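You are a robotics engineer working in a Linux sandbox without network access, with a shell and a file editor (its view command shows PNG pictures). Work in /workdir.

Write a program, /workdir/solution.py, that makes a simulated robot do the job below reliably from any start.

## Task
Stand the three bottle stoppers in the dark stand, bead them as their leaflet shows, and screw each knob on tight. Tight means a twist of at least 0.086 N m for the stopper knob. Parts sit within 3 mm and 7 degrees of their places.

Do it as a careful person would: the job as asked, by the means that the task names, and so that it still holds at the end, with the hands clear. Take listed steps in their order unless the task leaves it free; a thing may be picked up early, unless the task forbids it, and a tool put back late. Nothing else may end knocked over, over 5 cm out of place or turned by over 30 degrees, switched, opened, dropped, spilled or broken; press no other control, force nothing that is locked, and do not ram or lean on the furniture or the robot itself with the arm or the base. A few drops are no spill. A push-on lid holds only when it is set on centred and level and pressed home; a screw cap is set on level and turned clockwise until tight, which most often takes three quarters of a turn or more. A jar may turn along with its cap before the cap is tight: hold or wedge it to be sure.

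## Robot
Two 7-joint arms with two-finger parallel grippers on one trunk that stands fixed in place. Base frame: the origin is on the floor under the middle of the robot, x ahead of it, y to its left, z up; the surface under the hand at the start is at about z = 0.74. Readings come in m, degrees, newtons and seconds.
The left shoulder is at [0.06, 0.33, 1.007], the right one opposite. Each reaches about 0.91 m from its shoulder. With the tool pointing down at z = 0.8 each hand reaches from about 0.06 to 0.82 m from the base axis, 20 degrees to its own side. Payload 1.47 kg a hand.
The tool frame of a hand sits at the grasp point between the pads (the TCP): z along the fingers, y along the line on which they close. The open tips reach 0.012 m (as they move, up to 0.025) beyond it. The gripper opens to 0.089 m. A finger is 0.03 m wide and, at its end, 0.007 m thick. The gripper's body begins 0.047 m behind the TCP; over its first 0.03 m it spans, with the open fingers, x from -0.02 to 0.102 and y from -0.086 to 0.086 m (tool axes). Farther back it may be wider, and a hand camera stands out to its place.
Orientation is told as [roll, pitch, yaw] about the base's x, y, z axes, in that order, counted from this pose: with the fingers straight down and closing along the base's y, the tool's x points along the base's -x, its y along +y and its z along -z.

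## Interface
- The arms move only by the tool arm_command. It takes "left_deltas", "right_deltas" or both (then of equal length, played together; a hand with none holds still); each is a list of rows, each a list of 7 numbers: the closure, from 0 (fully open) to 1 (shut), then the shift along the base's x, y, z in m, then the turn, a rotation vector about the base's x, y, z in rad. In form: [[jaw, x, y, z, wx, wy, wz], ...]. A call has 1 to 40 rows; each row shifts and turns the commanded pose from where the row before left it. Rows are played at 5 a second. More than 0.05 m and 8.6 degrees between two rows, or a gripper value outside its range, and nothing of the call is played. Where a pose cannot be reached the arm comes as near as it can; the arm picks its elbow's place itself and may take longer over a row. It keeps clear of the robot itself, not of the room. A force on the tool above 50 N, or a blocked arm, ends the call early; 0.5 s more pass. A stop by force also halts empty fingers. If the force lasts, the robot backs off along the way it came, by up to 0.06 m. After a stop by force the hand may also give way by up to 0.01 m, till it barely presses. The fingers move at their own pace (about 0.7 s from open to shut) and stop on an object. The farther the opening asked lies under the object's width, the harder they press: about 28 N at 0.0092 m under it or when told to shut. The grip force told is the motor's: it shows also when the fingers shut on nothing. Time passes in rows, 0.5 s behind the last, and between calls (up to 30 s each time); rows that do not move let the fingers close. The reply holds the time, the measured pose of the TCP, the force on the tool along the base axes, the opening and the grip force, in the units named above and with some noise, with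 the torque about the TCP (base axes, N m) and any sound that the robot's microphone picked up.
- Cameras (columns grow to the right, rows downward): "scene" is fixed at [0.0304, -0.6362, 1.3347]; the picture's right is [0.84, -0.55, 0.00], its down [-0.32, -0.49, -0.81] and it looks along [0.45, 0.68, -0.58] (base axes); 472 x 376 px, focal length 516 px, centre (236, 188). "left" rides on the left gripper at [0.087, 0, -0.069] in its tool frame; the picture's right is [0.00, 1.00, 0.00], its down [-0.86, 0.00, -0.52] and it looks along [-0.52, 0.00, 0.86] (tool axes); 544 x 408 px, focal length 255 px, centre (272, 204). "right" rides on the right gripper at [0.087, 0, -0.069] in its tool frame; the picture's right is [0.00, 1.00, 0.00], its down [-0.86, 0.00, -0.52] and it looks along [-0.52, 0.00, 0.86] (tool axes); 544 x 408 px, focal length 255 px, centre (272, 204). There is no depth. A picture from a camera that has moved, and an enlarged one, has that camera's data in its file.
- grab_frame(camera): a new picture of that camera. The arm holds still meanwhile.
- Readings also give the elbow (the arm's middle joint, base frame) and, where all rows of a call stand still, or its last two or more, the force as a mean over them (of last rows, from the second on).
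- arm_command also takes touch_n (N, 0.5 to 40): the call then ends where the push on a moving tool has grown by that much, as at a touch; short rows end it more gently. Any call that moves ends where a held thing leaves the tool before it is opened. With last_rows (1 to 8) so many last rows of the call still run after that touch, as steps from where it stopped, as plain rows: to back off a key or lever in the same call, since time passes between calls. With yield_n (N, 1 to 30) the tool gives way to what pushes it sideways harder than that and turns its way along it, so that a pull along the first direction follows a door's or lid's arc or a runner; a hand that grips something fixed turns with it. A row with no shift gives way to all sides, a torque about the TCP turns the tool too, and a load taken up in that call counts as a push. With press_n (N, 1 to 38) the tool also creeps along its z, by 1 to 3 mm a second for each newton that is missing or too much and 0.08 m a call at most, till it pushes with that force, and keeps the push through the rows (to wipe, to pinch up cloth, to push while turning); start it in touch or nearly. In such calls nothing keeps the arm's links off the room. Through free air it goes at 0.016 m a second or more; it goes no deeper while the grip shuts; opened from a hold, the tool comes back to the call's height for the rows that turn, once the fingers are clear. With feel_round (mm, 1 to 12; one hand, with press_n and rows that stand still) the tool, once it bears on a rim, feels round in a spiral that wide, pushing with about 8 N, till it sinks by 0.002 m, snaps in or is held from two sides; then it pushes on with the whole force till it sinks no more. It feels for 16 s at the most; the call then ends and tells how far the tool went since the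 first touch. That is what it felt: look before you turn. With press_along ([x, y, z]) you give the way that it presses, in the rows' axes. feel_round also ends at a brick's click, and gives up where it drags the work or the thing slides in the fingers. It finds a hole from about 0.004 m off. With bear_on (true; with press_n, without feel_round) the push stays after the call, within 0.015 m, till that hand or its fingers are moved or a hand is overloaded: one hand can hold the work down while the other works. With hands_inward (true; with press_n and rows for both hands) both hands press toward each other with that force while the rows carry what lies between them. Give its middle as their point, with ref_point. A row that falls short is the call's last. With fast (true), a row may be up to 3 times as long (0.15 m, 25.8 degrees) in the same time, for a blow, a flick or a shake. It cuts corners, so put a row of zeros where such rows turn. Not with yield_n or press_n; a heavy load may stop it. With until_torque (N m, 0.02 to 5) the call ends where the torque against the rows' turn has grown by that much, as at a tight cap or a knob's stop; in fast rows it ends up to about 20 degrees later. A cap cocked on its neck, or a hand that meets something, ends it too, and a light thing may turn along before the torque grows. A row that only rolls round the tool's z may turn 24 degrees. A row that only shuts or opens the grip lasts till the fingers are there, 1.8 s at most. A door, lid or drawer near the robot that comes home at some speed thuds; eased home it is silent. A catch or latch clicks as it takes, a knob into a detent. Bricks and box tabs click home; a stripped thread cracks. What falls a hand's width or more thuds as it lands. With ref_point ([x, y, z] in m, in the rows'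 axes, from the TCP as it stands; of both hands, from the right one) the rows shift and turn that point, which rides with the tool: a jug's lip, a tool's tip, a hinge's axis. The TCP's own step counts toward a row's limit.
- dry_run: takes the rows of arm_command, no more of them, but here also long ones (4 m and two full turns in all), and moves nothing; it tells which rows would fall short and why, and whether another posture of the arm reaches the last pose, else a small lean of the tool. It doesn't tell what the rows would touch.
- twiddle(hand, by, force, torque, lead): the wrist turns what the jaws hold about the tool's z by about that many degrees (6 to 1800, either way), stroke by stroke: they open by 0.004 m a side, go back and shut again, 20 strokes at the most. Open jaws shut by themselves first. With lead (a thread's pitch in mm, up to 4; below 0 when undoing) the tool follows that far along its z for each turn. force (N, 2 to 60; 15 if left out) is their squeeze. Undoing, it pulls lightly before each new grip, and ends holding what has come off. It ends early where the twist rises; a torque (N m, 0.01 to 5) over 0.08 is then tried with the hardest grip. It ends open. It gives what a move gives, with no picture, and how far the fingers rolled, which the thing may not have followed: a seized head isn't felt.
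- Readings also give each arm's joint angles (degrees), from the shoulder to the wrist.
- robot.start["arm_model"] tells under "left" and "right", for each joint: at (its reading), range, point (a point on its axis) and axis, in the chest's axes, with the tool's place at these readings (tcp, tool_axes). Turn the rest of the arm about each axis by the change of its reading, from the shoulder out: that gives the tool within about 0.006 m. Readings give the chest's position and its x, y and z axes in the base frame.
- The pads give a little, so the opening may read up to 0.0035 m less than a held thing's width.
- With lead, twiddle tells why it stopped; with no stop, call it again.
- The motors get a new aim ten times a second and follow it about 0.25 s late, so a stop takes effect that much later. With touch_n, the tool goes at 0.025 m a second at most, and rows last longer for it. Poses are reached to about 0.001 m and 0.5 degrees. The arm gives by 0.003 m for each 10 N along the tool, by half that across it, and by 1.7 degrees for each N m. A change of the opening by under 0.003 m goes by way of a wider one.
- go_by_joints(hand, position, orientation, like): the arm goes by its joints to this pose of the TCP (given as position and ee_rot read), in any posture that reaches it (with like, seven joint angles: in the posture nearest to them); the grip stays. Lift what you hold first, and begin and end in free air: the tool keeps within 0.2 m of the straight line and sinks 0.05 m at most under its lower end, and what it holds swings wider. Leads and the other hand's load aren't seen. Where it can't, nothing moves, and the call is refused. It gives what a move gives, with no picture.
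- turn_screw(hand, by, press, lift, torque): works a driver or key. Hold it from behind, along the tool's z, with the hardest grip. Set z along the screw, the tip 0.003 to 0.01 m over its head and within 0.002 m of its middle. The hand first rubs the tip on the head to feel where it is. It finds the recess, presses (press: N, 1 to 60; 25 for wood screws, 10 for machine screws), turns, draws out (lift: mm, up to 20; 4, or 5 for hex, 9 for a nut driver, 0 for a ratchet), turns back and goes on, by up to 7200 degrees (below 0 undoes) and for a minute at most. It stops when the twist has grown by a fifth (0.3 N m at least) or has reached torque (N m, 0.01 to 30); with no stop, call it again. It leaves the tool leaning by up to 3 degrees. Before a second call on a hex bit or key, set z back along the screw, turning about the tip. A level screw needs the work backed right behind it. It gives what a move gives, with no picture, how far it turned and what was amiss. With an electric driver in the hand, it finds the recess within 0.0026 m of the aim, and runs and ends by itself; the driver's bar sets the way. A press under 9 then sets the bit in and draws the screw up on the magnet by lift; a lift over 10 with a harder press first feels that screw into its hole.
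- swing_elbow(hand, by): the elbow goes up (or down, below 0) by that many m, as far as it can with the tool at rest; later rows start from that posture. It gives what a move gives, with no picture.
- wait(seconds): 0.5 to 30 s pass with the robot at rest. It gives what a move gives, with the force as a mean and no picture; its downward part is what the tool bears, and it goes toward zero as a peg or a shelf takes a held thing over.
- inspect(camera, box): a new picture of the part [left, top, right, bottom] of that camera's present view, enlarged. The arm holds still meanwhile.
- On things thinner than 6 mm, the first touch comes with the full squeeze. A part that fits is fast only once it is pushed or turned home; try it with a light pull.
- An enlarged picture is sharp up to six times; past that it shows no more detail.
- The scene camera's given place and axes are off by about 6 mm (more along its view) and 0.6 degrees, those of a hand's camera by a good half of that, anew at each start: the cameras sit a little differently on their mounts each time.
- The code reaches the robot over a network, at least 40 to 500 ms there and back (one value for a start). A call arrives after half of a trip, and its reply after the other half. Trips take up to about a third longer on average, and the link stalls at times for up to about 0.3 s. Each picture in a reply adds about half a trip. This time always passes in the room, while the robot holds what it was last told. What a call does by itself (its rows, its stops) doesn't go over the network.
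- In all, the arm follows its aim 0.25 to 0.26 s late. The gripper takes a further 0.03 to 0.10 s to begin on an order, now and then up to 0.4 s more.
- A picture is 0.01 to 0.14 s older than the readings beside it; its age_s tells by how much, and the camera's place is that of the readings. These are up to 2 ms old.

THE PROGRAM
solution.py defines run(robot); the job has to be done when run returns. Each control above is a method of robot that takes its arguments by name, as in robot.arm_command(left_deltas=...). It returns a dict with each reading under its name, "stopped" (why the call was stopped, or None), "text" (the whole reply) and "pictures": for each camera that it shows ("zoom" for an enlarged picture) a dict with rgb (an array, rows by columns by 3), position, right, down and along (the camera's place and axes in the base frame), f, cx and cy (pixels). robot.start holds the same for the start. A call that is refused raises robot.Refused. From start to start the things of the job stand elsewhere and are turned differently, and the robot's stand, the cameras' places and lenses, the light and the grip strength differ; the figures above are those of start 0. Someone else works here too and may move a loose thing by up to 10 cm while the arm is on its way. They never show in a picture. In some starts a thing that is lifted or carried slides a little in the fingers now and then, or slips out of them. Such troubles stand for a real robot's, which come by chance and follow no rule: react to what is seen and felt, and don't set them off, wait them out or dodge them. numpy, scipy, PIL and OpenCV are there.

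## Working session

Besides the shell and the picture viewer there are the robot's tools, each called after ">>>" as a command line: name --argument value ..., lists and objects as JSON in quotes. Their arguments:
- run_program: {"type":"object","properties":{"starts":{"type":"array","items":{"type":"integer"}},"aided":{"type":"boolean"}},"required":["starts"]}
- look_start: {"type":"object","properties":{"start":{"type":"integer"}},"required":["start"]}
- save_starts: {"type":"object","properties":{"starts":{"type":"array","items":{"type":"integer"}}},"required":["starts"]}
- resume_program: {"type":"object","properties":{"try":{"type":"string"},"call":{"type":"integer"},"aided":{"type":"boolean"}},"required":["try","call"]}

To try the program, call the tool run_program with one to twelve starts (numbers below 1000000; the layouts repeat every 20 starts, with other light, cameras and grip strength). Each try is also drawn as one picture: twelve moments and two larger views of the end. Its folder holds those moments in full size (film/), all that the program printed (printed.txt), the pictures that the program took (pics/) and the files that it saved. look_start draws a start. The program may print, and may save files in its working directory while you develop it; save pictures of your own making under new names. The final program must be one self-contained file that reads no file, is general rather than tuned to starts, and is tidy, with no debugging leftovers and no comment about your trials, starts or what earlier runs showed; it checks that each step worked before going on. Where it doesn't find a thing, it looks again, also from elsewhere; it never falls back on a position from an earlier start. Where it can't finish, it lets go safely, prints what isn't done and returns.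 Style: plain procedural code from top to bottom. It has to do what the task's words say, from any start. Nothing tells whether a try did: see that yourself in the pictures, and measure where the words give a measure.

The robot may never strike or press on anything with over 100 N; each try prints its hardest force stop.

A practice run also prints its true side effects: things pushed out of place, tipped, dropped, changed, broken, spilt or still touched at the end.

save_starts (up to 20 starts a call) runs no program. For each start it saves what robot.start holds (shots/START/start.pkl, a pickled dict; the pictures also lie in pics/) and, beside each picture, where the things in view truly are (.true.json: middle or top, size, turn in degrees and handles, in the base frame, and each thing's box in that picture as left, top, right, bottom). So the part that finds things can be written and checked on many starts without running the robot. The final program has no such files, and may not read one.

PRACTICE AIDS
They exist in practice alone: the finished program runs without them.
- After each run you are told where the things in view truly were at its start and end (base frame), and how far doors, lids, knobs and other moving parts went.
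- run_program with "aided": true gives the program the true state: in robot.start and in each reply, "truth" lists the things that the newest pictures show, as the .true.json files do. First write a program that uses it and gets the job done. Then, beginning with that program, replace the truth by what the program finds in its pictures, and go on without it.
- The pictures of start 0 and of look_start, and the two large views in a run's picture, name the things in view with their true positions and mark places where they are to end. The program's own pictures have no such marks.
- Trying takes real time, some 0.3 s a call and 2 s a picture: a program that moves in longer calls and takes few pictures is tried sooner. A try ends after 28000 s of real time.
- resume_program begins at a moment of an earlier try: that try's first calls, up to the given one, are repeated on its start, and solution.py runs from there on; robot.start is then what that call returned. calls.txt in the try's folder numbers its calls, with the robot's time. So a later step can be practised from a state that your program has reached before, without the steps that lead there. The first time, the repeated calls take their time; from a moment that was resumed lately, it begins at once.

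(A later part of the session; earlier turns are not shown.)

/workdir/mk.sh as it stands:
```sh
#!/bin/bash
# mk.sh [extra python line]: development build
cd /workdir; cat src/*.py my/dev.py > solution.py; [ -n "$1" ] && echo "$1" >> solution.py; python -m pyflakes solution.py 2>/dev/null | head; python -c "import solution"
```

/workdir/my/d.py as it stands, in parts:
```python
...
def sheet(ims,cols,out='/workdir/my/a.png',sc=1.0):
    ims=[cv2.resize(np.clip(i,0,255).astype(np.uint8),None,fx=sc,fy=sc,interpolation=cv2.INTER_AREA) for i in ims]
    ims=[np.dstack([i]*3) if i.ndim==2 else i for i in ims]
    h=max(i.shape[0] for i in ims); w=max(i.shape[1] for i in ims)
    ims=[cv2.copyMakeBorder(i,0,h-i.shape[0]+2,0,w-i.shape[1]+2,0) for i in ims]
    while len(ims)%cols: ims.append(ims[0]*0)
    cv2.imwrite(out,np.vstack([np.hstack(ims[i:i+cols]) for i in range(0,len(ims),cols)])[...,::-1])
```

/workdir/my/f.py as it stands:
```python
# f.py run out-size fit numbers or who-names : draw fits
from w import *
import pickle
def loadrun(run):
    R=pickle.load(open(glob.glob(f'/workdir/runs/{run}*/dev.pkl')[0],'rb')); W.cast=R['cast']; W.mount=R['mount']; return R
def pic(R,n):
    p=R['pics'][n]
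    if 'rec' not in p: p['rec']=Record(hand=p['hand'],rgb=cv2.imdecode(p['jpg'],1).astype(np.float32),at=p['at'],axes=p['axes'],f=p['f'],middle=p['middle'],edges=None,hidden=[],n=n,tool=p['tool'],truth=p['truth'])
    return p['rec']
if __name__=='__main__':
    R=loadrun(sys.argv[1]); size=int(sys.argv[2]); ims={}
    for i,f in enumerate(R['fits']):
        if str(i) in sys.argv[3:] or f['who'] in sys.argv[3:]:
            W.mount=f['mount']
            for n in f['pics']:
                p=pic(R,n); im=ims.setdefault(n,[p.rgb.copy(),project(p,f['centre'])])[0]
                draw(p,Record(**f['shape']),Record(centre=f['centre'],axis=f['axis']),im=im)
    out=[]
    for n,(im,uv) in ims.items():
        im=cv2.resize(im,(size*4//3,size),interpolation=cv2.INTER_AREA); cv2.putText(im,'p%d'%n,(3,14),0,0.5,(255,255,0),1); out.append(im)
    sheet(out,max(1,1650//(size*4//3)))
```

```bash
cd /workdir && grep -n -m3 -B4 wait runs/029_start191/calls.txt; grep 'at hold_head\|turn_knob\|over_rod' runs/029_start191/log.txt | cut -c1-200; cat > solution.py <<'E'
import numpy as np
def run(robot):
    R = dict(robot.start)
    hand = max(('left', 'right'), key=lambda h: R[h + '_position'][2]); other = 'left' if hand == 'right' else 'right'
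    def truth():
        tr = robot.grab_frame(camera='scene').get('truth') or []
        return [(t['name'][:9], t['yaw']) for t in tr if t['centre'][2] > 0.8 and abs(t['centre'][1] - 0.061) < 0.01 and abs(t['centre'][0] - 0.448) < 0.01 and 'stopper' in t['name']]
    def T(r): return (r[other + '_wrist_torque'][2] - r[hand + '_wrist_torque'][2]) / 2
    def turn(step, n, tq, waits=0):
        r = robot.arm_command(**{hand + '_deltas': [[1, 0, 0, 0, 0, 0, -np.radians(step)]] * n}, **({'until_torque': tq} if tq else {}))
        a, b = r[hand + '_wrist_torque'][2], r[other + '_wrist_torque'][2]
        series = [robot.wait(seconds=0.5) for _ in range(waits)]
        print('step', step, 'tq', tq, (r['stopped'] or 'no stop')[:18], 'yaw', r[hand + '_ee_rot'][2], 'T', a, b, [(s[hand + '_wrist_torque'][2], s[other + '_wrist_torque'][2]) for s in series[::3]], truth(), [l for l in r['text'].split('\n') if 'heard' in l])
    print(hand, truth(), R[hand + '_ee_rot'], R[hand + '_joint angles'])
    for tq in (0.05, 0.07, 0.09, 0.11): turn(0.5, 30, tq, 3)
    turn(4, 15, 0.13, 16)
    turn(1, 30, 0.13, 4)
    turn(4, 15, 0.16, 10)
    turn(4, 15, 0.2, 10)
E
```

```text
327-327 641.7 s arm_command
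328-328 643.7 s arm_command
329-329 646.3 s arm_command
330-330 647.8 s arm_command
331:331 649.2 s wait
332:332 650.7 s wait
333:333 652.2 s wait
 231.4   at over_rod left [447.  61. 912.] yaw 179 pitch 0 cost 0.0 off [-1.4 -0.2  1.3] J [ 25   4  10 122  -1  54  36]
 287.4   at over_rod left [447.  61. 916.] yaw 179 pitch 0 cost 0.0 off [-0.5  0.4 -1.3] J [ 21   4  14 122  -1  55  35]
 350.8   at over_rod left [448.  61. 912.] yaw 149 pitch 0 cost 0.0 off [-0.1 -0.2 -0.5] J [ 17   4  18 122  -2  54   6]
 432.1   at hold_head left [438. 114. 839.] yaw 280 pitch -60 cost 3.5 off [0.2 0.1 1.2] J [  3   7   5 146  91  55  31]
 457.7   at over_rod right [448.  62. 912.] yaw 0 pitch 0 cost 0.0 off [ 0.2 -0.3  1. ] J [  35   18   12  103   -5   59 -131]
 615.1   stop turn_knob {'until_torque': 0.065} row 12 (right hand) z 0.8882 F [-1.2, -0.6, 0.6] T -0.04 0.08 open 0.0177 0.0243 grip 20.1
 633.4   stop turn_knob {'until_torque': 0.13} row 12 (right hand) z 0.8890 F [-0.4, 1.1, -0.3] T -0.03 0.03 open 0.0175 0.0243 grip 20.2
 640.4   stop turn_knob {'until_torque': 0.13} row 2 (right hand): z 0.8890 F [0.9, -0.4, 0.0] T -0.04 0.05 open 0.0175 0.0243 grip 19.9
```

>>> resume_program --try "029_start191" --call 330 --aided true

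```text
start 191: the program ran to its end; ended at 740 s after 69 calls; force stops 0; side effects: stopper stand is still touched; stopper knob0 is still touched; stopper is still touched; picture: runs/030_start191/film.png
truly, at the start (base frame, m): dark stopper stand middle [0.448, 0.061, 0.766], turned -90.0 degrees; bottle stopper middle [0.575, 0.109, 0.807], turned -89.0 degrees; gold disc bead middle [0.338, 0.066, 0.745], turned 166.0 degrees; blue ball bead middle [0.568, -0.192, 0.75], turned 20.0 degrees; white ball bead middle [0.552, -0.053, 0.747], turned 168.0 degrees; bottle stopper middle [0.576, 0.057, 0.807], turned -89.0 degrees; white ball bead middle [0.56, 0.204, 0.747], turned 173.0 degrees; orange ball bead middle [0.329, 0.012, 0.753], turned 121.0 degrees; white ball bead middle [0.267, 0.214, 0.747], turned -136.0 degrees; bottle stopper middle [0.577, 0.005, 0.807], turned -89.0 degrees; green ring bead middle [0.578, -0.1, 0.746], turned 132.0 degrees; gold disc bead middle [0.31, 0.267, 0.754], turned 95.0 degrees; red barrel bead middle [0.382, 0.053, 0.751], turned 99.0 degrees; gold disc bead middle [0.446, -0.075, 0.745], turned -161.0 degrees; stopper knob middle [0.336, -0.145, 0.757], turned 77.0 degrees; stopper knob middle [0.572, 0.248, 0.748], turned 42.0 degrees
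truly, at the end (base frame, m): dark stopper stand middle [0.449, 0.061, 0.766], turned -90.0 degrees; bottle stopper middle [0.575, 0.109, 0.807], turned -89.0 degrees; gold disc bead middle [0.338, 0.066, 0.745], turned 166.0 degrees; blue ball bead middle [0.568, -0.192, 0.75], turned 20.0 degrees; gold disc bead middle [0.281, 0.102, 0.745], turned -92.0 degrees; white ball bead middle [0.449, 0.06, 0.853], turned -140.0 degrees; bottle stopper middle [0.448, 0.061, 0.807], turned -91.0 degrees; white ball bead middle [0.448, 0.061, 0.813], turned 167.0 degrees; orange ball bead middle [0.448, 0.06, 0.833], turned 121.0 degrees; white ball bead middle [0.267, 0.214, 0.747], turned -136.0 degrees; bottle stopper middle [0.577, 0.005, 0.807], turned -89.0 degrees; green ring bead middle [0.578, -0.1, 0.746], turned 132.0 degrees; gold disc bead middle [0.31, 0.267, 0.754], turned 95.0 degrees; red barrel bead middle [0.382, 0.053, 0.751], turned 99.0 degrees; gold disc bead middle [0.446, -0.075, 0.745], turned -161.0 degrees; stopper knob middle [0.449, 0.06, 0.868], turned -73.0 degrees
right [('bottle st', -90.0), ('stopper k', -61.0)] [0.2, 0.2, -40.4] [35.2, 20.1, 10.9, 104.8, -4.3, 55.3, -91.7]
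step 0.5 tq 0.05 stopped in row 3 ( yaw -40.6 T 0.03 0.01 [(-0.01, -0.04)] [('bottle st', -90.0), ('stopper k', -61.0)] []
step 0.5 tq 0.07 stopped in row 3 ( yaw -41.0 T -0.03 0.07 [(-0.02, 0.04)] [('bottle st', -90.0), ('stopper k', -61.0)] []
step 0.5 tq 0.09 stopped in row 4 ( yaw -41.3 T -0.04 0.04 [(-0.02, 0.05)] [('bottle st', -90.0), ('stopper k', -61.0)] []
step 0.5 tq 0.11 stopped in row 3 ( yaw -42.0 T 0.01 -0.01 [(0.03, -0.05)] [('bottle st', -90.0), ('stopper k', -61.0)] []
step 4 tq 0.13 stopped in row 2 ( yaw -43.8 T -0.08 0.09 [(-0.01, 0.01), (-0.02, 0.0), (-0.05, 0.01), (0.0, -0.03), (0.02, -0.04), (-0.01, 0.01)] [('bottle st', -90.0), ('stopper k', -64.0)] []
step 1 tq 0.13 stopped in row 3 ( yaw -44.8 T -0.03 0.04 [(-0.03, 0.04), (-0.06, 0.02)] [('bottle st', -90.0), ('stopper k', -64.0)] []
step 4 tq 0.16 stopped in row 3 ( yaw -47.8 T -0.05 0.04 [(0.01, -0.02), (-0.02, 0.04), (0.01, -0.01), (-0.01, 0.0)] [('bottle st', -91.0), ('stopper k', -67.0)] []
step 4 tq 0.2 no stop yaw -107.5 T 0.11 -0.12 [(0.06, -0.03), (0.01, -0.01), (0.04, -0.06), (-0.01, 0.0)] [('bottle st', -91.0), ('stopper k', -73.0)] []
```

```bash
cd /workdir && ./mk.sh "
ONLY = ['finding', 'standing']
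def stand_stopper(stopper):
    rng = np.random.default_rng(int(W.now['time'] * 1000) + int(W.stand.centre[0] * 1e5))
    hand = draw_stopper(stopper); arm = W.arm[hand]
    way = (seat(W.stand, stopper.number) - stopper.centre) * [1, 1, 0]
    part = rng.uniform(0.15, 0.95)
    n = max(2, int(np.linalg.norm(way) / 0.04) + 1)
    k = max(1, round(part * n * 2))
    rows = [[1, *(way / n / 2), 0, 0, 0]] * (k - 1) + [[0.8, *(way / n / 2), 0, 0, 0]]
    arm.held = None; arm.jaw = 0.8
    play(hand, rows); shift(hand, 0.05 * UP)
    if stopper.number < 2: return
    withdraw(); survey(overviews())
    tr = {tuple(t['centre']): t for p in _PICS[-8:] for t in p['truth'] if 'bottle' in t['name']}
    print([(t['centre'], t['tilt']) for t in tr.values()])
    for t in list(tr.values())[:3]:
        c = np.array(t['centre']); hand = min(HANDS, key=lambda h: np.linalg.norm(c - W.shoulder[h])); make_way(hand)
        try:
            look(hand, c, 0.075, 0); y = W.arm[hand].yaw
            look(hand, c, 0.075, 30, y + 100); look(hand, c, 0.075, 30, y - 100)
        except Trouble as e: print(e)
    raise KeyboardInterrupt
"
```

```text
(no output)
```

>>> run_program --starts '[181,182,183,187,189,195]' --aided true

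```text
start 181: the program ran to its end; ended at 277 s after 165 calls; force stops 0; side effects: none; picture: runs/031_start181/film.png
truly, at the start (base frame, m): dark stopper stand middle [0.405, -0.043, 0.766], turned -91.0 degrees; bottle stopper middle [0.495, -0.003, 0.807], turned -76.0 degrees; gold disc bead middle [0.631, 0.187, 0.745], turned -48.0 degrees; blue ball bead middle [0.316, -0.138, 0.75], turned -25.0 degrees; gold disc bead middle [0.271, 0.002, 0.745], turned 85.0 degrees; white ball bead middle [0.293, -0.321, 0.747], turned -125.0 degrees; bottle stopper middle [0.507, -0.053, 0.807], turned -76.0 degrees; white ball bead middle [0.502, 0.223, 0.747], turned 70.0 degrees; orange ball bead middle [0.533, -0.18, 0.753], turned -44.0 degrees; white ball bead middle [0.227, 0.062, 0.747], turned -133.0 degrees; bottle stopper middle [0.52, -0.103, 0.807], turned -76.0 degrees; green ring bead middle [0.429, -0.331, 0.746], turned -130.0 degrees; gold disc bead middle [0.314, -0.033, 0.745], turned -84.0 degrees; red barrel bead middle [0.401, -0.144, 0.751], turned 138.0 degrees; gold disc bead middle [0.521, -0.23, 0.745], turned -58.0 degrees; stopper knob middle [0.334, -0.321, 0.748], turned 37.0 degrees
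truly, at the end (base frame, m): dark stopper stand middle [0.405, -0.043, 0.766], turned -92.0 degrees; bottle stopper middle [0.275, -0.068, 0.755], turned 78.0 degrees; gold disc bead middle [0.631, 0.187, 0.745], turned -48.0 degrees; blue ball bead middle [0.316, -0.138, 0.75], turned -25.0 degrees; gold disc bead middle [0.271, 0.002, 0.745], turned 85.0 degrees; white ball bead middle [0.293, -0.321, 0.747], turned -125.0 degrees; bottle stopper middle [0.437, -0.044, 0.795], turned -98.0 degrees; white ball bead middle [0.502, 0.223, 0.747], turned 70.0 degrees; orange ball bead middle [0.533, -0.18, 0.753], turned -44.0 degrees; white ball bead middle [0.227, 0.062, 0.747], turned -133.0 degrees; bottle stopper middle [0.485, -0.116, 0.779], turned -66.0 degrees; green ring bead middle [0.429, -0.331, 0.746], turned -130.0 degrees; gold disc bead middle [0.277, -0.092, 0.745], turned -103.0 degrees; red barrel bead middle [0.401, -0.144, 0.751], turned 138.0 degrees; gold disc bead middle [0.521, -0.23, 0.745], turned -58.0 degrees; stopper knob middle [0.334, -0.321, 0.748], turned 37.0 degrees
[([0.275, -0.068, 0.755], 77), ([0.437, -0.044, 0.795], 91), ([0.485, -0.116, 0.779], 52)]
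time 277.1 calls 165 real 410 MB 323

start 182: the program ran to its end; ended at 355 s after 162 calls; force stops 0; side effects: none; picture: runs/031_start182/film.png
truly, at the start (base frame, m): dark stopper stand middle [0.5, 0.049, 0.766], turned -92.0 degrees; bottle stopper middle [0.652, 0.122, 0.807], turned -88.0 degrees; gold disc bead middle [0.581, 0.33, 0.745], turned -61.0 degrees; blue ball bead middle [0.393, -0.169, 0.759], turned 152.0 degrees; gold disc bead middle [0.427, 0.01, 0.745], turned 37.0 degrees; white ball bead middle [0.326, 0.03, 0.747], turned 65.0 degrees; bottle stopper middle [0.654, 0.07, 0.807], turned -88.0 degrees; white ball bead middle [0.286, 0.027, 0.747], turned 148.0 degrees; orange ball bead middle [0.653, -0.067, 0.753], turned -97.0 degrees; white ball bead middle [0.45, 0.339, 0.747], turned -123.0 degrees; bottle stopper middle [0.656, 0.018, 0.807], turned -88.0 degrees; green ring bead middle [0.463, -0.185, 0.755], turned -21.0 degrees; gold disc bead middle [0.431, 0.21, 0.754], turned -101.0 degrees; red barrel bead middle [0.424, 0.134, 0.751], turned 166.0 degrees; gold disc bead middle [0.359, 0.081, 0.745], turned 84.0 degrees; stopper knob middle [0.401, 0.074, 0.748], turned -142.0 degrees
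truly, at the end (base frame, m): dark stopper stand middle [0.498, 0.049, 0.766], turned -92.0 degrees; bottle stopper middle [0.547, 0.059, 0.755], turned 162.0 degrees; gold disc bead middle [0.581, 0.33, 0.745], turned -61.0 degrees; blue ball bead middle [0.393, -0.169, 0.759], turned 152.0 degrees; gold disc bead middle [0.427, 0.01, 0.745], turned 37.0 degrees; white ball bead middle [0.326, 0.03, 0.747], turned 65.0 degrees; bottle stopper middle [0.569, 0.023, 0.755], turned -86.0 degrees; white ball bead middle [0.286, 0.027, 0.747], turned 148.0 degrees; orange ball bead middle [0.653, -0.067, 0.753], turned -97.0 degrees; white ball bead middle [0.45, 0.339, 0.747], turned -123.0 degrees; bottle stopper middle [0.542, -0.041, 0.755], turned -79.0 degrees; green ring bead middle [0.463, -0.185, 0.755], turned -21.0 degrees; gold disc bead middle [0.431, 0.21, 0.754], turned -101.0 degrees; red barrel bead middle [0.424, 0.134, 0.751], turned 166.0 degrees; gold disc bead middle [0.359, 0.081, 0.745], turned 84.0 degrees; stopper knob middle [0.401, 0.074, 0.748], turned -142.0 degrees
[([0.547, 0.059, 0.755], 77), ([0.569, 0.023, 0.755], 77), ([0.542, -0.041, 0.755], 77)]
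time 353.8 calls 162 real 494 MB 319

start 183: the program ran to its end; ended at 298 s after 168 calls; force stops 0; side effects: none; picture: runs/031_start183/film.png
truly, at the start (base frame, m): dark stopper stand middle [0.414, 0.0, 0.766], turned -34.0 degrees; bottle stopper middle [0.605, 0.023, 0.807], turned -80.0 degrees; gold disc bead middle [0.507, 0.184, 0.754], turned -13.0 degrees; blue ball bead middle [0.612, 0.135, 0.75], turned -21.0 degrees; gold disc bead middle [0.543, 0.081, 0.745], turned 133.0 degrees; white ball bead middle [0.555, -0.182, 0.747], turned 67.0 degrees; bottle stopper middle [0.614, -0.028, 0.807], turned -80.0 degrees; white ball bead middle [0.654, 0.268, 0.747], turned -68.0 degrees; orange ball bead middle [0.34, -0.226, 0.762], turned 104.0 degrees; white ball bead middle [0.548, 0.018, 0.747], turned 97.0 degrees; bottle stopper middle [0.623, -0.079, 0.807], turned -80.0 degrees; green ring bead middle [0.339, -0.115, 0.751], turned -166.0 degrees; gold disc bead middle [0.398, 0.111, 0.745], turned -88.0 degrees; red barrel bead middle [0.394, -0.058, 0.75], turned 19.0 degrees; gold disc bead middle [0.415, -0.274, 0.745], turned 73.0 degrees; stopper knob middle [0.655, -0.167, 0.748], turned 64.0 degrees
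truly, at the end (base frame, m): dark stopper stand middle [0.414, 0.0, 0.766], turned -34.0 degrees; bottle stopper middle [0.471, 0.038, 0.755], turned -107.0 degrees; gold disc bead middle [0.507, 0.184, 0.754], turned -13.0 degrees; blue ball bead middle [0.612, 0.135, 0.75], turned -21.0 degrees; gold disc bead middle [0.543, 0.081, 0.745], turned 133.0 degrees; white ball bead middle [0.555, -0.182, 0.747], turned 67.0 degrees; bottle stopper middle [0.538, -0.001, 0.753], turned -124.0 degrees; white ball bead middle [0.654, 0.268, 0.747], turned -68.0 degrees; orange ball bead middle [0.34, -0.226, 0.762], turned 104.0 degrees; white ball bead middle [0.548, 0.018, 0.747], turned 97.0 degrees; bottle stopper middle [0.51, 0.001, 0.755], turned -159.0 degrees; green ring bead middle [0.339, -0.115, 0.751], turned -166.0 degrees; gold disc bead middle [0.398, 0.111, 0.745], turned -88.0 degrees; red barrel bead middle [0.394, -0.058, 0.75], turned 19.0 degrees; gold disc bead middle [0.415, -0.274, 0.745], turned 73.0 degrees; stopper knob middle [0.655, -0.167, 0.748], turned 64.0 degrees
[([0.471, 0.038, 0.755], 77), ([0.538, -0.001, 0.753], 85), ([0.51, 0.001, 0.755], 77)]
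time 297.8 calls 168 real 435 MB 324

start 187: the program ran to its end; ended at 320 s after 164 calls; force stops 0; side effects: none; picture: runs/031_start187/film.png
truly, at the start (base frame, m): dark stopper stand middle [0.372, 0.016, 0.766], turned 3.0 degrees; bottle stopper middle [0.593, 0.071, 0.807], turned -89.0 degrees; gold disc bead middle [0.468, 0.167, 0.754], turned -88.0 degrees; blue ball bead middle [0.275, -0.162, 0.75], turned 65.0 degrees; gold disc bead middle [0.296, 0.219, 0.745], turned 130.0 degrees; white ball bead middle [0.374, -0.149, 0.756], turned -107.0 degrees; bottle stopper middle [0.593, 0.019, 0.807], turned -89.0 degrees; white ball bead middle [0.405, 0.134, 0.756], turned -168.0 degrees; orange ball bead middle [0.377, -0.073, 0.753], turned -143.0 degrees; white ball bead middle [0.278, 0.179, 0.747], turned 49.0 degrees; bottle stopper middle [0.594, -0.033, 0.807], turned -89.0 degrees; green ring bead middle [0.534, -0.087, 0.746], turned 31.0 degrees; gold disc bead middle [0.602, 0.172, 0.745], turned 51.0 degrees; red barrel bead middle [0.414, -0.261, 0.751], turned 91.0 degrees; gold disc bead middle [0.527, -0.272, 0.745], turned 29.0 degrees; stopper knob middle [0.589, -0.161, 0.748], turned -168.0 degrees
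truly, at the end (base frame, m): dark stopper stand middle [0.372, 0.016, 0.766], turned 3.0 degrees; bottle stopper middle [0.489, 0.049, 0.774], turned -98.0 degrees; gold disc bead middle [0.468, 0.167, 0.754], turned -88.0 degrees; blue ball bead middle [0.275, -0.162, 0.75], turned 65.0 degrees; gold disc bead middle [0.296, 0.219, 0.745], turned 130.0 degrees; white ball bead middle [0.374, -0.149, 0.756], turned -107.0 degrees; bottle stopper middle [0.35, 0.029, 0.807], turned -99.0 degrees; white ball bead middle [0.405, 0.134, 0.756], turned -168.0 degrees; orange ball bead middle [0.377, -0.073, 0.753], turned -143.0 degrees; white ball bead middle [0.278, 0.179, 0.747], turned 49.0 degrees; bottle stopper middle [0.49, 0.02, 0.772], turned -42.0 degrees; green ring bead middle [0.534, -0.087, 0.746], turned 31.0 degrees; gold disc bead middle [0.602, 0.172, 0.745], turned 51.0 degrees; red barrel bead middle [0.414, -0.261, 0.751], turned 91.0 degrees; gold disc bead middle [0.527, -0.272, 0.745], turned 29.0 degrees; stopper knob middle [0.589, -0.161, 0.748], turned -168.0 degrees
[([0.489, 0.049, 0.774], 57), ([0.35, 0.029, 0.807], 77), ([0.49, 0.02, 0.772], 60)]
time 318.9 calls 164 real 473 MB 318

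start 189: the program ran to its end; ended at 269 s after 161 calls; force stops 0; side effects: none; picture: runs/031_start189/film.png
truly, at the start (base frame, m): dark stopper stand middle [0.497, 0.035, 0.766], turned -102.0 degrees; bottle stopper middle [0.601, 0.161, 0.807], turned -93.0 degrees; gold disc bead middle [0.389, -0.038, 0.745], turned 117.0 degrees; blue ball bead middle [0.301, -0.18, 0.751], turned 145.0 degrees; gold disc bead middle [0.338, 0.168, 0.754], turned 103.0 degrees; white ball bead middle [0.345, -0.211, 0.747], turned 175.0 degrees; bottle stopper middle [0.599, 0.109, 0.807], turned -93.0 degrees; white ball bead middle [0.413, 0.384, 0.747], turned 7.0 degrees; orange ball bead middle [0.267, -0.173, 0.753], turned -175.0 degrees; white ball bead middle [0.377, 0.313, 0.747], turned -109.0 degrees; bottle stopper middle [0.596, 0.058, 0.807], turned -93.0 degrees; green ring bead middle [0.261, -0.057, 0.746], turned -41.0 degrees; gold disc bead middle [0.59, 0.222, 0.745], turned -27.0 degrees; red barrel bead middle [0.35, -0.082, 0.76], turned 73.0 degrees; gold disc bead middle [0.589, -0.088, 0.745], turned -150.0 degrees; stopper knob middle [0.459, -0.225, 0.748], turned -125.0 degrees
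truly, at the end (base frame, m): dark stopper stand middle [0.496, 0.035, 0.766], turned -102.0 degrees; bottle stopper middle [0.515, 0.175, 0.765], turned 103.0 degrees; gold disc bead middle [0.389, -0.038, 0.745], turned 117.0 degrees; blue ball bead middle [0.301, -0.18, 0.751], turned 145.0 degrees; gold disc bead middle [0.338, 0.168, 0.754], turned 103.0 degrees; white ball bead middle [0.345, -0.211, 0.747], turned 175.0 degrees; bottle stopper middle [0.559, 0.062, 0.755], turned -171.0 degrees; white ball bead middle [0.413, 0.384, 0.747], turned 7.0 degrees; orange ball bead middle [0.267, -0.173, 0.753], turned -175.0 degrees; white ball bead middle [0.377, 0.313, 0.747], turned -109.0 degrees; bottle stopper middle [0.572, -0.085, 0.755], turned -129.0 degrees; green ring bead middle [0.261, -0.057, 0.746], turned -41.0 degrees; gold disc bead middle [0.59, 0.222, 0.745], turned -27.0 degrees; red barrel bead middle [0.35, -0.082, 0.76], turned 73.0 degrees; gold disc bead middle [0.589, -0.088, 0.745], turned -150.0 degrees; stopper knob middle [0.459, -0.225, 0.748], turned -125.0 degrees
[([0.515, 0.175, 0.765], 73), ([0.559, 0.062, 0.755], 77), ([0.572, -0.085, 0.755], 77)]
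time 269.3 calls 161 real 399 MB 320

start 195: the program ran to its end; ended at 318 s after 167 calls; force stops 0; side effects: none; picture: runs/031_start195/film.png
truly, at the start (base frame, m): dark stopper stand middle [0.435, -0.046, 0.766], turned 89.0 degrees; bottle stopper middle [0.574, -0.002, 0.807], turned -99.0 degrees; gold disc bead middle [0.414, 0.231, 0.745], turned 77.0 degrees; blue ball bead middle [0.298, -0.01, 0.75], turned 157.0 degrees; gold disc bead middle [0.498, -0.081, 0.745], turned -143.0 degrees; white ball bead middle [0.507, -0.263, 0.756], turned -149.0 degrees; bottle stopper middle [0.566, -0.054, 0.807], turned -99.0 degrees; white ball bead middle [0.423, -0.169, 0.747], turned 25.0 degrees; orange ball bead middle [0.367, -0.006, 0.753], turned 93.0 degrees; white ball bead middle [0.564, 0.062, 0.747], turned -158.0 degrees; bottle stopper middle [0.558, -0.105, 0.807], turned -99.0 degrees; green ring bead middle [0.278, -0.059, 0.746], turned 83.0 degrees; gold disc bead middle [0.309, 0.2, 0.745], turned 139.0 degrees; red barrel bead middle [0.362, -0.078, 0.751], turned 68.0 degrees; gold disc bead middle [0.577, -0.319, 0.745], turned 148.0 degrees; stopper knob middle [0.485, -0.168, 0.748], turned -146.0 degrees
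truly, at the end (base frame, m): dark stopper stand middle [0.435, -0.046, 0.766], turned 89.0 degrees; bottle stopper middle [0.507, 0.057, 0.755], turned 38.0 degrees; gold disc bead middle [0.414, 0.231, 0.745], turned 77.0 degrees; blue ball bead middle [0.298, -0.01, 0.75], turned 157.0 degrees; gold disc bead middle [0.498, -0.081, 0.745], turned -143.0 degrees; white ball bead middle [0.507, -0.263, 0.756], turned -149.0 degrees; bottle stopper middle [0.565, -0.054, 0.807], turned -110.0 degrees; white ball bead middle [0.423, -0.169, 0.747], turned 25.0 degrees; orange ball bead middle [0.367, -0.006, 0.753], turned 93.0 degrees; white ball bead middle [0.564, 0.062, 0.747], turned -158.0 degrees; bottle stopper middle [0.557, -0.106, 0.807], turned -106.0 degrees; green ring bead middle [0.278, -0.059, 0.746], turned 83.0 degrees; gold disc bead middle [0.309, 0.2, 0.745], turned 139.0 degrees; red barrel bead middle [0.362, -0.078, 0.751], turned 68.0 degrees; gold disc bead middle [0.577, -0.319, 0.745], turned 148.0 degrees; stopper knob middle [0.485, -0.168, 0.748], turned -146.0 degrees
[([0.507, 0.057, 0.755], 77), ([0.565, -0.054, 0.807], 0), ([0.557, -0.106, 0.807], 0)]
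time 318.1 calls 167 real 436 MB 330
```

```bash
cd /workdir/my && cat > m1.py <<'E'
from f import *
out=[]
for s in (181,182,183,187,189,195):
    R=loadrun(f'031_start{s}'); ps=[n for n,p in enumerate(R['pics']) if p['who'].startswith('look/stand') or p['who'].startswith('look/logged')]
    ps=list(range(len(R['pics'])-9,len(R['pics'])))
    for n in ps[::3]:
        im=cv2.resize(pic(R,n).rgb,(272,204),interpolation=cv2.INTER_AREA); cv2.putText(im,f'{s} p{n}',(3,14),0,0.5,(255,255,0),1); out.append(im)
sheet(out,6)
print(R['pics'][-1]['truth'][1], R['pics'][-1]['f'])
E
python m1.py
```

```text
{'name': 'bottle stopper', 'centre': [0.507, 0.057, 0.755], 'size': [0.025, 0.025, 0.12], 'yaw': 38.0, 'tilt': 77, 'foot_top_z': [0.725, 0.786]} 729.9
```

View /workdir/my/a.png

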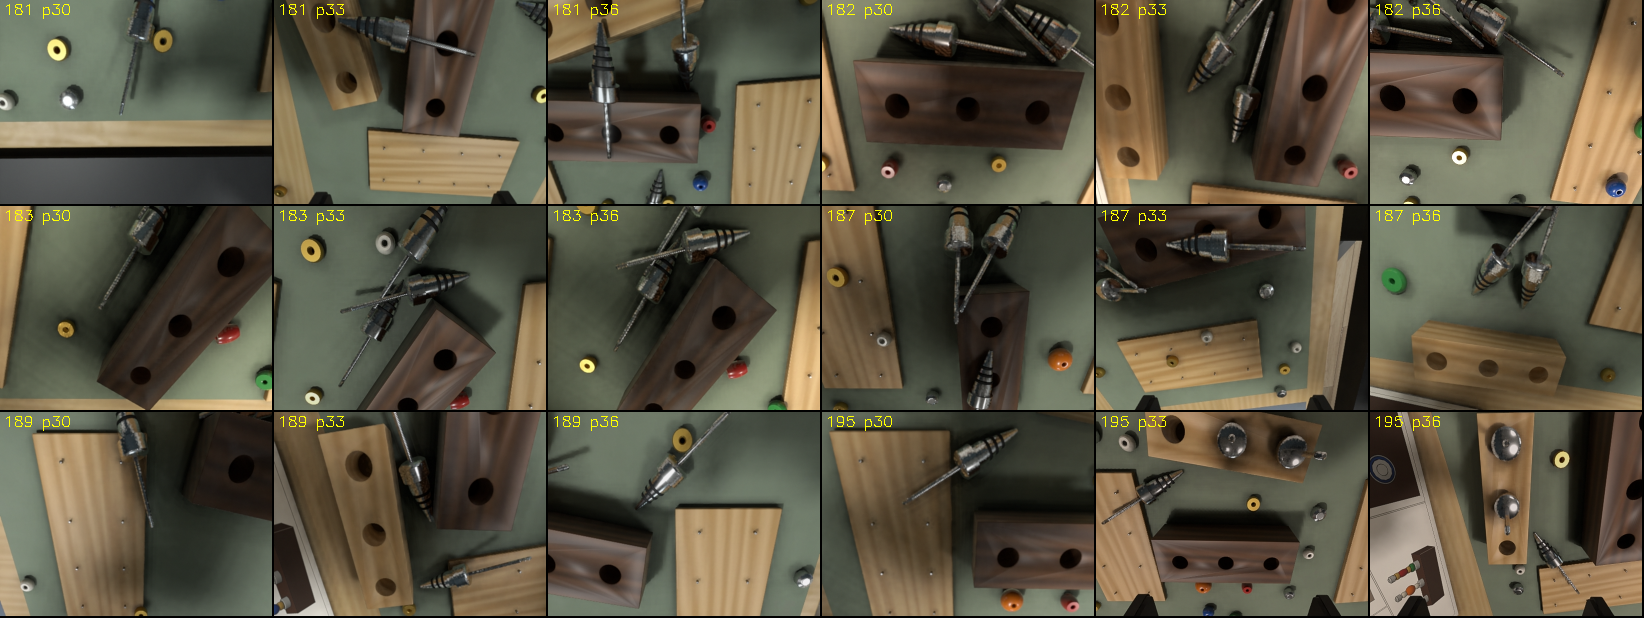

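```bash
cd /workdir && wc -l src/*.py my/dev.py && cat src/00_head.py src/05_things.py src/10_motion.py
```

```text
   39 src/00_head.py
   88 src/05_things.py
  165 src/10_motion.py
  176 src/20_pictures.py
  174 src/30_survey.py
  162 src/40_room.py
  123 src/50_locate.py
  139 src/60_pick.py
  353 src/70_job.py
   70 my/dev.py
 1489 total
"""Stand three bottle stoppers in the dark stand, bead them and screw their knobs tight.

Lengths are in metres and angles in degrees, in the robot's base frame unless told otherwise.
"""
import itertools

import cv2
import numpy as np
from scipy import ndimage
from scipy.optimize import least_squares
from scipy.spatial.distance import cdist
from scipy.spatial.transform import Rotation

HANDS = ("right", "left")
SIDE = {"left": 1, "right": -1}
OTHER = {"left": "right", "right": "left"}
UP = np.array([0.0, 0.0, 1.0])
FINGERS_DOWN = np.diag([-1.0, 1.0, -1.0])
FULL_OPENING = 0.089
TIP_REACH = 0.0253          # the finger ends beyond the TCP when they hold a small thing
PAD = 0.015                 # half the width of a finger
CRUISE = 0.92               # a height of the TCP at which the fingers clear the stoppers
CAMERA_AT = np.array([0.087, 0.0, -0.069])
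CAMERA_AXES = np.array([[0.0, 1.0, 0.0], [-0.856, 0.0, -0.517], [-0.517, 0.0, 0.856]]).T


class Record:
    """A bundle of named values."""

    def __init__(self, **values):
        vars(self).update(values)


class Trouble(Exception):
    """A step cannot be done."""


# All that is known while the job runs; run() fills it.
W = Record()


# ---------------------------------------------------------------- the things of the job

TABLE = 0.74
STAND = Record(name="stand", colour="stand", length=0.176, width=0.064, top=TABLE + 0.052, spacing=0.058)
HOLDER = Record(name="holder", colour="wood", length=0.15, width=0.047, top=TABLE + 0.052, spacing=0.052)

BOARD_TOP, PIN_TOP = TABLE + 0.009, TABLE + 0.016
HEAD_TOP, ROD_TIP, KNOB_SEATED = TABLE + 0.066, TABLE + 0.127, TABLE + 0.128      # of a standing stopper
TIGHT = 0.13        # N m; the twist given to a knob, well over the 0.086 that is asked for
LEAFLET_LEAN, LEAFLET_TOP, CLUTTER_TOP = 20, TABLE + 0.32, TABLE + 0.055
PINS = list(itertools.product((-0.0825, -0.0275, 0.0275, 0.0825), (-0.028, 0.028)))
MAP_CORNER, MAP_SIZE = np.array([0.1, -0.48]), (760, 1000)

# Red over green and blue over green, as logarithms.
COLOUR = {"wood": (0.15, -0.25), "mat": (-0.09, -0.08), "cloth": (-0.09, 0.15), "stand": (0.26, -0.14),
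          "white": (0.0, 0.01), "knob": (-0.01, 0.04), "gold": (0.18, -0.62), "glaring gold": (0.0, -0.52),
          "orange": (0.6, -1.0), "red": (1.05, -0.1), "green": (-0.68, -0.5), "blue": (-0.5, 0.67)}


def turned(profile, creases=(), mouths=()):
    """A turned shape from (radius, height) pairs in mm, bottom first.

    Creases are the numbers of the pairs that show as a line; mouths are circles in its end faces.
    """
    profile = np.array(profile) / 1000
    return Record(profile=profile, creases=creases, mouths=np.reshape(mouths, (-1, 2)) / 1000,
                  radius=profile[:, 0].max(), height=np.ptp(profile[:, 1]))


def bead(diameter, height, face):
    """A bead whose side is an arc between two flat faces of this diameter."""
    arc = 2 * np.arctan2(diameter - face, height)
    angles = np.linspace(-arc, arc, 9)
    side = np.c_[diameter / 2 - height / 2 * (1 - np.cos(angles)) / np.sin(arc), height / 2 * np.sin(angles) / np.sin(arc)]
    mouths = [(radius, end * (height / 2 - sunk)) for end in (-1, 1) for radius, sunk in ((3.3, 0), (2.4, 0.9))]
    return turned([(0, -height / 2), *side, (0, height / 2)], (1, 9), mouths)


# A part's origin is its middle, a stopper's the top of its head.
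ROD = [(1.9, 54), (1.91, 60), (0.8, 61), (0, 61)]
SHAPE = {"gold": bead(17.9, 10, 16), "white": bead(16.1, 14, 10.4), "blue": bead(21.9, 20, 7),
         "orange": bead(27.8, 26, 7), "green": bead(23.5, 12, 18.8), "red": bead(18.4, 22, 14),
         "knob": turned([(0, -8), (5.5, -8), (5.5, -5), (8.8, -3.8), (8.8, 4.8), (4.7, 8), (0, 8)],
                        (1, 2, 3, 4, 5), [(2, -8)]),
         "stopper": turned([(0, -14), (12.3, -14), (12.3, -2.4), (1.9, 0), *ROD], (2, 4, 5))}
PARTS = [kind for kind in SHAPE if kind != "stopper"]
CONE_AND_HEAD = turned([(0, -59), (1.5, -59), (8.5, -24), (8.8, -14), (12.3, -14), (12.3, -2.4), (1.9, 0), (0, 0)], (5,))
HOLE = turned([(0, 0), (9.5, 0), (0, 0.01)])

# The score with which a fit of each shape is sure. Half of it is enough where the thing is expected.
SURE = {"gold": 0.45, "white": 0.45, "blue": 0.4, "orange": 0.4, "green": 0.45, "red": 0.4, "knob": 0.2, "stopper": 0.12, "hole": 0.2}

# The beads of the leaflet, from the head of each stopper up; the stoppers from left to right.
PATTERNS = (("gold", "blue", "gold", "white"), ("white", "orange", "white"), ("green", "gold", "red", "gold"))


def extent(shape, rise):
    """How far a shape reaches from its origin in a direction that has this share along its axis."""
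    rise = np.clip(rise, -1, 1)[..., None]
    return (shape.profile[:, 0] * np.sqrt(1 - rise ** 2) + shape.profile[:, 1] * rise).max(-1)


def lean(kind, axis):
    """The angle by which a thing is off upright. A bead is the same either way up."""
    rise = axis[..., 2] if kind in ("knob", "stopper") else np.abs(axis[..., 2])
    return np.degrees(np.arccos(np.clip(rise, -1, 1)))


def stack_top(stopper):
    return HEAD_TOP + sum(SHAPE[kind].height for kind in stopper.beads)


def plumb(thing, height):
    """The place at this height on the plumb line through a thing."""
    return np.array([*thing.centre[:2], height])


def upper_end(stopper):
    """The shape of a stopper from its uppermost bead up."""
    if not stopper.beads:
        return SHAPE["stopper"]
    top, below = (stack_top(stopper) - HEAD_TOP) * 1000, SHAPE[stopper.beads[-1]]
    side = 1000 * (below.profile[:-1] - [0, below.height / 2]) + [0, top]
    if stopper.capped:
        return turned([*side, *(1000 * SHAPE["knob"].profile[1:] + [0, top + 8.5])], (9, 11, 12, 13, 14))
    return turned([*side, (1.9, top), *ROD], (9, 11, 12))


# ---------------------------------------------------------------- moving the arms

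def unit(v):
    return v / max(np.linalg.norm(v), 1e-12)


def heading(angle):
    """The level unit vector at this angle from the base's x."""
    angle = np.radians(angle)
    return np.stack([np.cos(angle), np.sin(angle), 0 * angle], -1)


def bearing(v):
    return np.degrees(np.arctan2(v[..., 1], v[..., 0]))


def wrap(angle):
    return (angle + 180) % 360 - 180


def combinations(*choices):
    """Every way to take one of each of the choices, as one array for each."""
    return np.array(list(itertools.product(*choices)), float).T


def axes(yaw, pitch=0.0):
    """Tool axes. The camera lies opposite heading(yaw); a pitch below 0 points the fingers along it."""
    return Rotation.from_euler("yz", np.stack(np.broadcast_arrays(pitch, yaw), -1), degrees=True).as_matrix() @ FINGERS_DOWN


def apply(frames, vectors):
    return (frames @ np.asarray(vectors)[..., None])[..., 0]


def note(reply):
    W.now.update(reply)
    return reply


def tool(hand):
    """The measured place and axes of a hand."""
    turn = Rotation.from_euler("xyz", W.now[hand + "_ee_rot"], degrees=True).as_matrix()
    return np.array(W.now[hand + "_position"]), turn @ FINGERS_DOWN


def opening(hand):
    return W.now[hand + "_gripper_width"]


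def carrier(thing):
    """The hand that holds a thing, or None."""
    return next((hand for hand, arm in W.arm.items() if arm.held and arm.held.thing is thing), None)


def wrist_middle(hand, place):
    """The yaw at which the wrist is in the middle of its one turn, at this place."""
    return bearing(place - W.shoulder[hand]) + SIDE[hand] * 180


def wrist_yaw(hand, place, yaw):
    """The same yaw, counted within the one turn that the wrist has at this place."""
    middle = wrist_middle(hand, place)
    return middle + wrap(yaw - middle)


def stretch(hand, places, frames):
    """How far the wrist is from the shoulder in these poses."""
    inward = W.shoulder[hand] - places + 0.247 * frames[..., 2]
    along = (inward * frames[..., 2]).sum(-1)
    return np.hypot(along, np.sqrt((inward ** 2).sum(-1) - along ** 2) - 0.076)


def strain(hand, places, yaws, pitches):
    """A cost for poses: none when easy, growing toward the arm's limits and infinite past them."""
    reach = stretch(hand, places, axes(yaws, pitches))
    twist = np.abs(wrap(yaws - wrist_middle(hand, places)))
    cost = 150 * np.maximum(reach - 0.6, 0) + 0.15 * np.maximum(twist - 135, 0)
    return np.where((reach < 0.635) & (twist < 162), cost, np.inf)


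def command(hand, place, frame):
    """Keep a hand's commanded pose."""
    arm = W.arm[hand]
    arm.place, arm.axes = place, frame
    arm.yaw += wrap(bearing(frame[:, 1]) - 90 - arm.yaw)
    arm.pitch = -np.degrees(np.arctan2(frame[:, 2] @ heading(arm.yaw), -frame[2, 2]))


def between(start, end, step, turn):
    """Evenly spaced poses after start and up to end; a pose is (place, yaw, pitch)."""
    shift, swing = np.linalg.norm(end[0] - start[0]), np.hypot(end[1] - start[1], end[2] - start[2])
    count = max(1, int(np.ceil(max(shift / step, swing / turn))))
    return [tuple(a + (b - a) * part / count for a, b in zip(start, end)) for part in range(1, count + 1)]


def path(hand, poses, step, turn):
    """The places, yaws and pitches on the way through poses, with a short rest at each."""
    arm = W.arm[hand]
    way = [(arm.place, arm.yaw, arm.pitch)]
    for pose in poses:
        way += between(way[-1], pose, step, turn) + [pose]
    return [np.array(values) for values in zip(*way[1:])]


def rows_to(hand, poses, step, turn):
    arm = W.arm[hand]
    places, yaws, pitches = path(hand, poses, step, turn)
    frames = Rotation.from_matrix([arm.axes, *axes(yaws, pitches)])
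    turns = (frames[1:] * frames[:-1].inv()).as_rotvec()
    return np.c_[np.full(len(places), arm.jaw), np.diff([arm.place, *places], axis=0), turns].round(7).tolist()


def play(hand, rows, **options):
    """Play rows on one hand. Returns why they were stopped, or None."""
    arm = W.arm[hand]
    for first in range(0, len(rows), 40):
        batch = rows[first:first + 40]
        reply = note(W.robot.arm_command(**{hand + "_deltas": batch}, **options))
        for row in batch:
            command(hand, arm.place + row[1:4], Rotation.from_rotvec(row[4:]).as_matrix() @ arm.axes)
        if reply["stopped"]:
            command(hand, *tool(hand))
        if arm.held and opening(hand) < arm.held.width / 2:
            arm.held = None
            raise Trouble("it slipped out of the fingers")
        if reply["stopped"]:
            return reply["stopped"]
    return None


def go(hand, *poses):
    """Move freely through poses."""
    stopped = play(hand, rows_to(hand, poses, 0.04, 8))
    if stopped:
        raise Trouble(stopped)


def shift(hand, by, step=0.02, **options):
    """Move the tool in a straight line without turning it. Returns why it was stopped, or None."""
    arm = W.arm[hand]
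    return play(hand, rows_to(hand, [(arm.place + by, arm.yaw, arm.pitch)], step, 8), **options)


def settle(hand, target, point, **options):
    """Bring a point of the tool onto a target by small corrections, unless it touches something."""
    for gain in (1, 0.6, 0.4, 0.3):
        place, frame = tool(hand)
        error = target - place - frame @ point
        if np.linalg.norm(error) < 0.0004 or shift(hand, gain * error, **options):
            return


def press_down(hand, force):
    """Press what the hand holds straight down for a moment."""
    play(hand, [[W.arm[hand].jaw, 0, 0, 0, 0, 0, 0]] * 8, press_n=force, press_along=[0, 0, -1])
    command(hand, *tool(hand))


def set_fingers(hand, width):
    """Open the fingers to a width, or shut them with 0, and wait for them."""
    arm = W.arm[hand]
    arm.jaw, arm.held = float(1 - width / FULL_OPENING), None
    play(hand, [[arm.jaw, 0, 0, 0, 0, 0, 0]])
```

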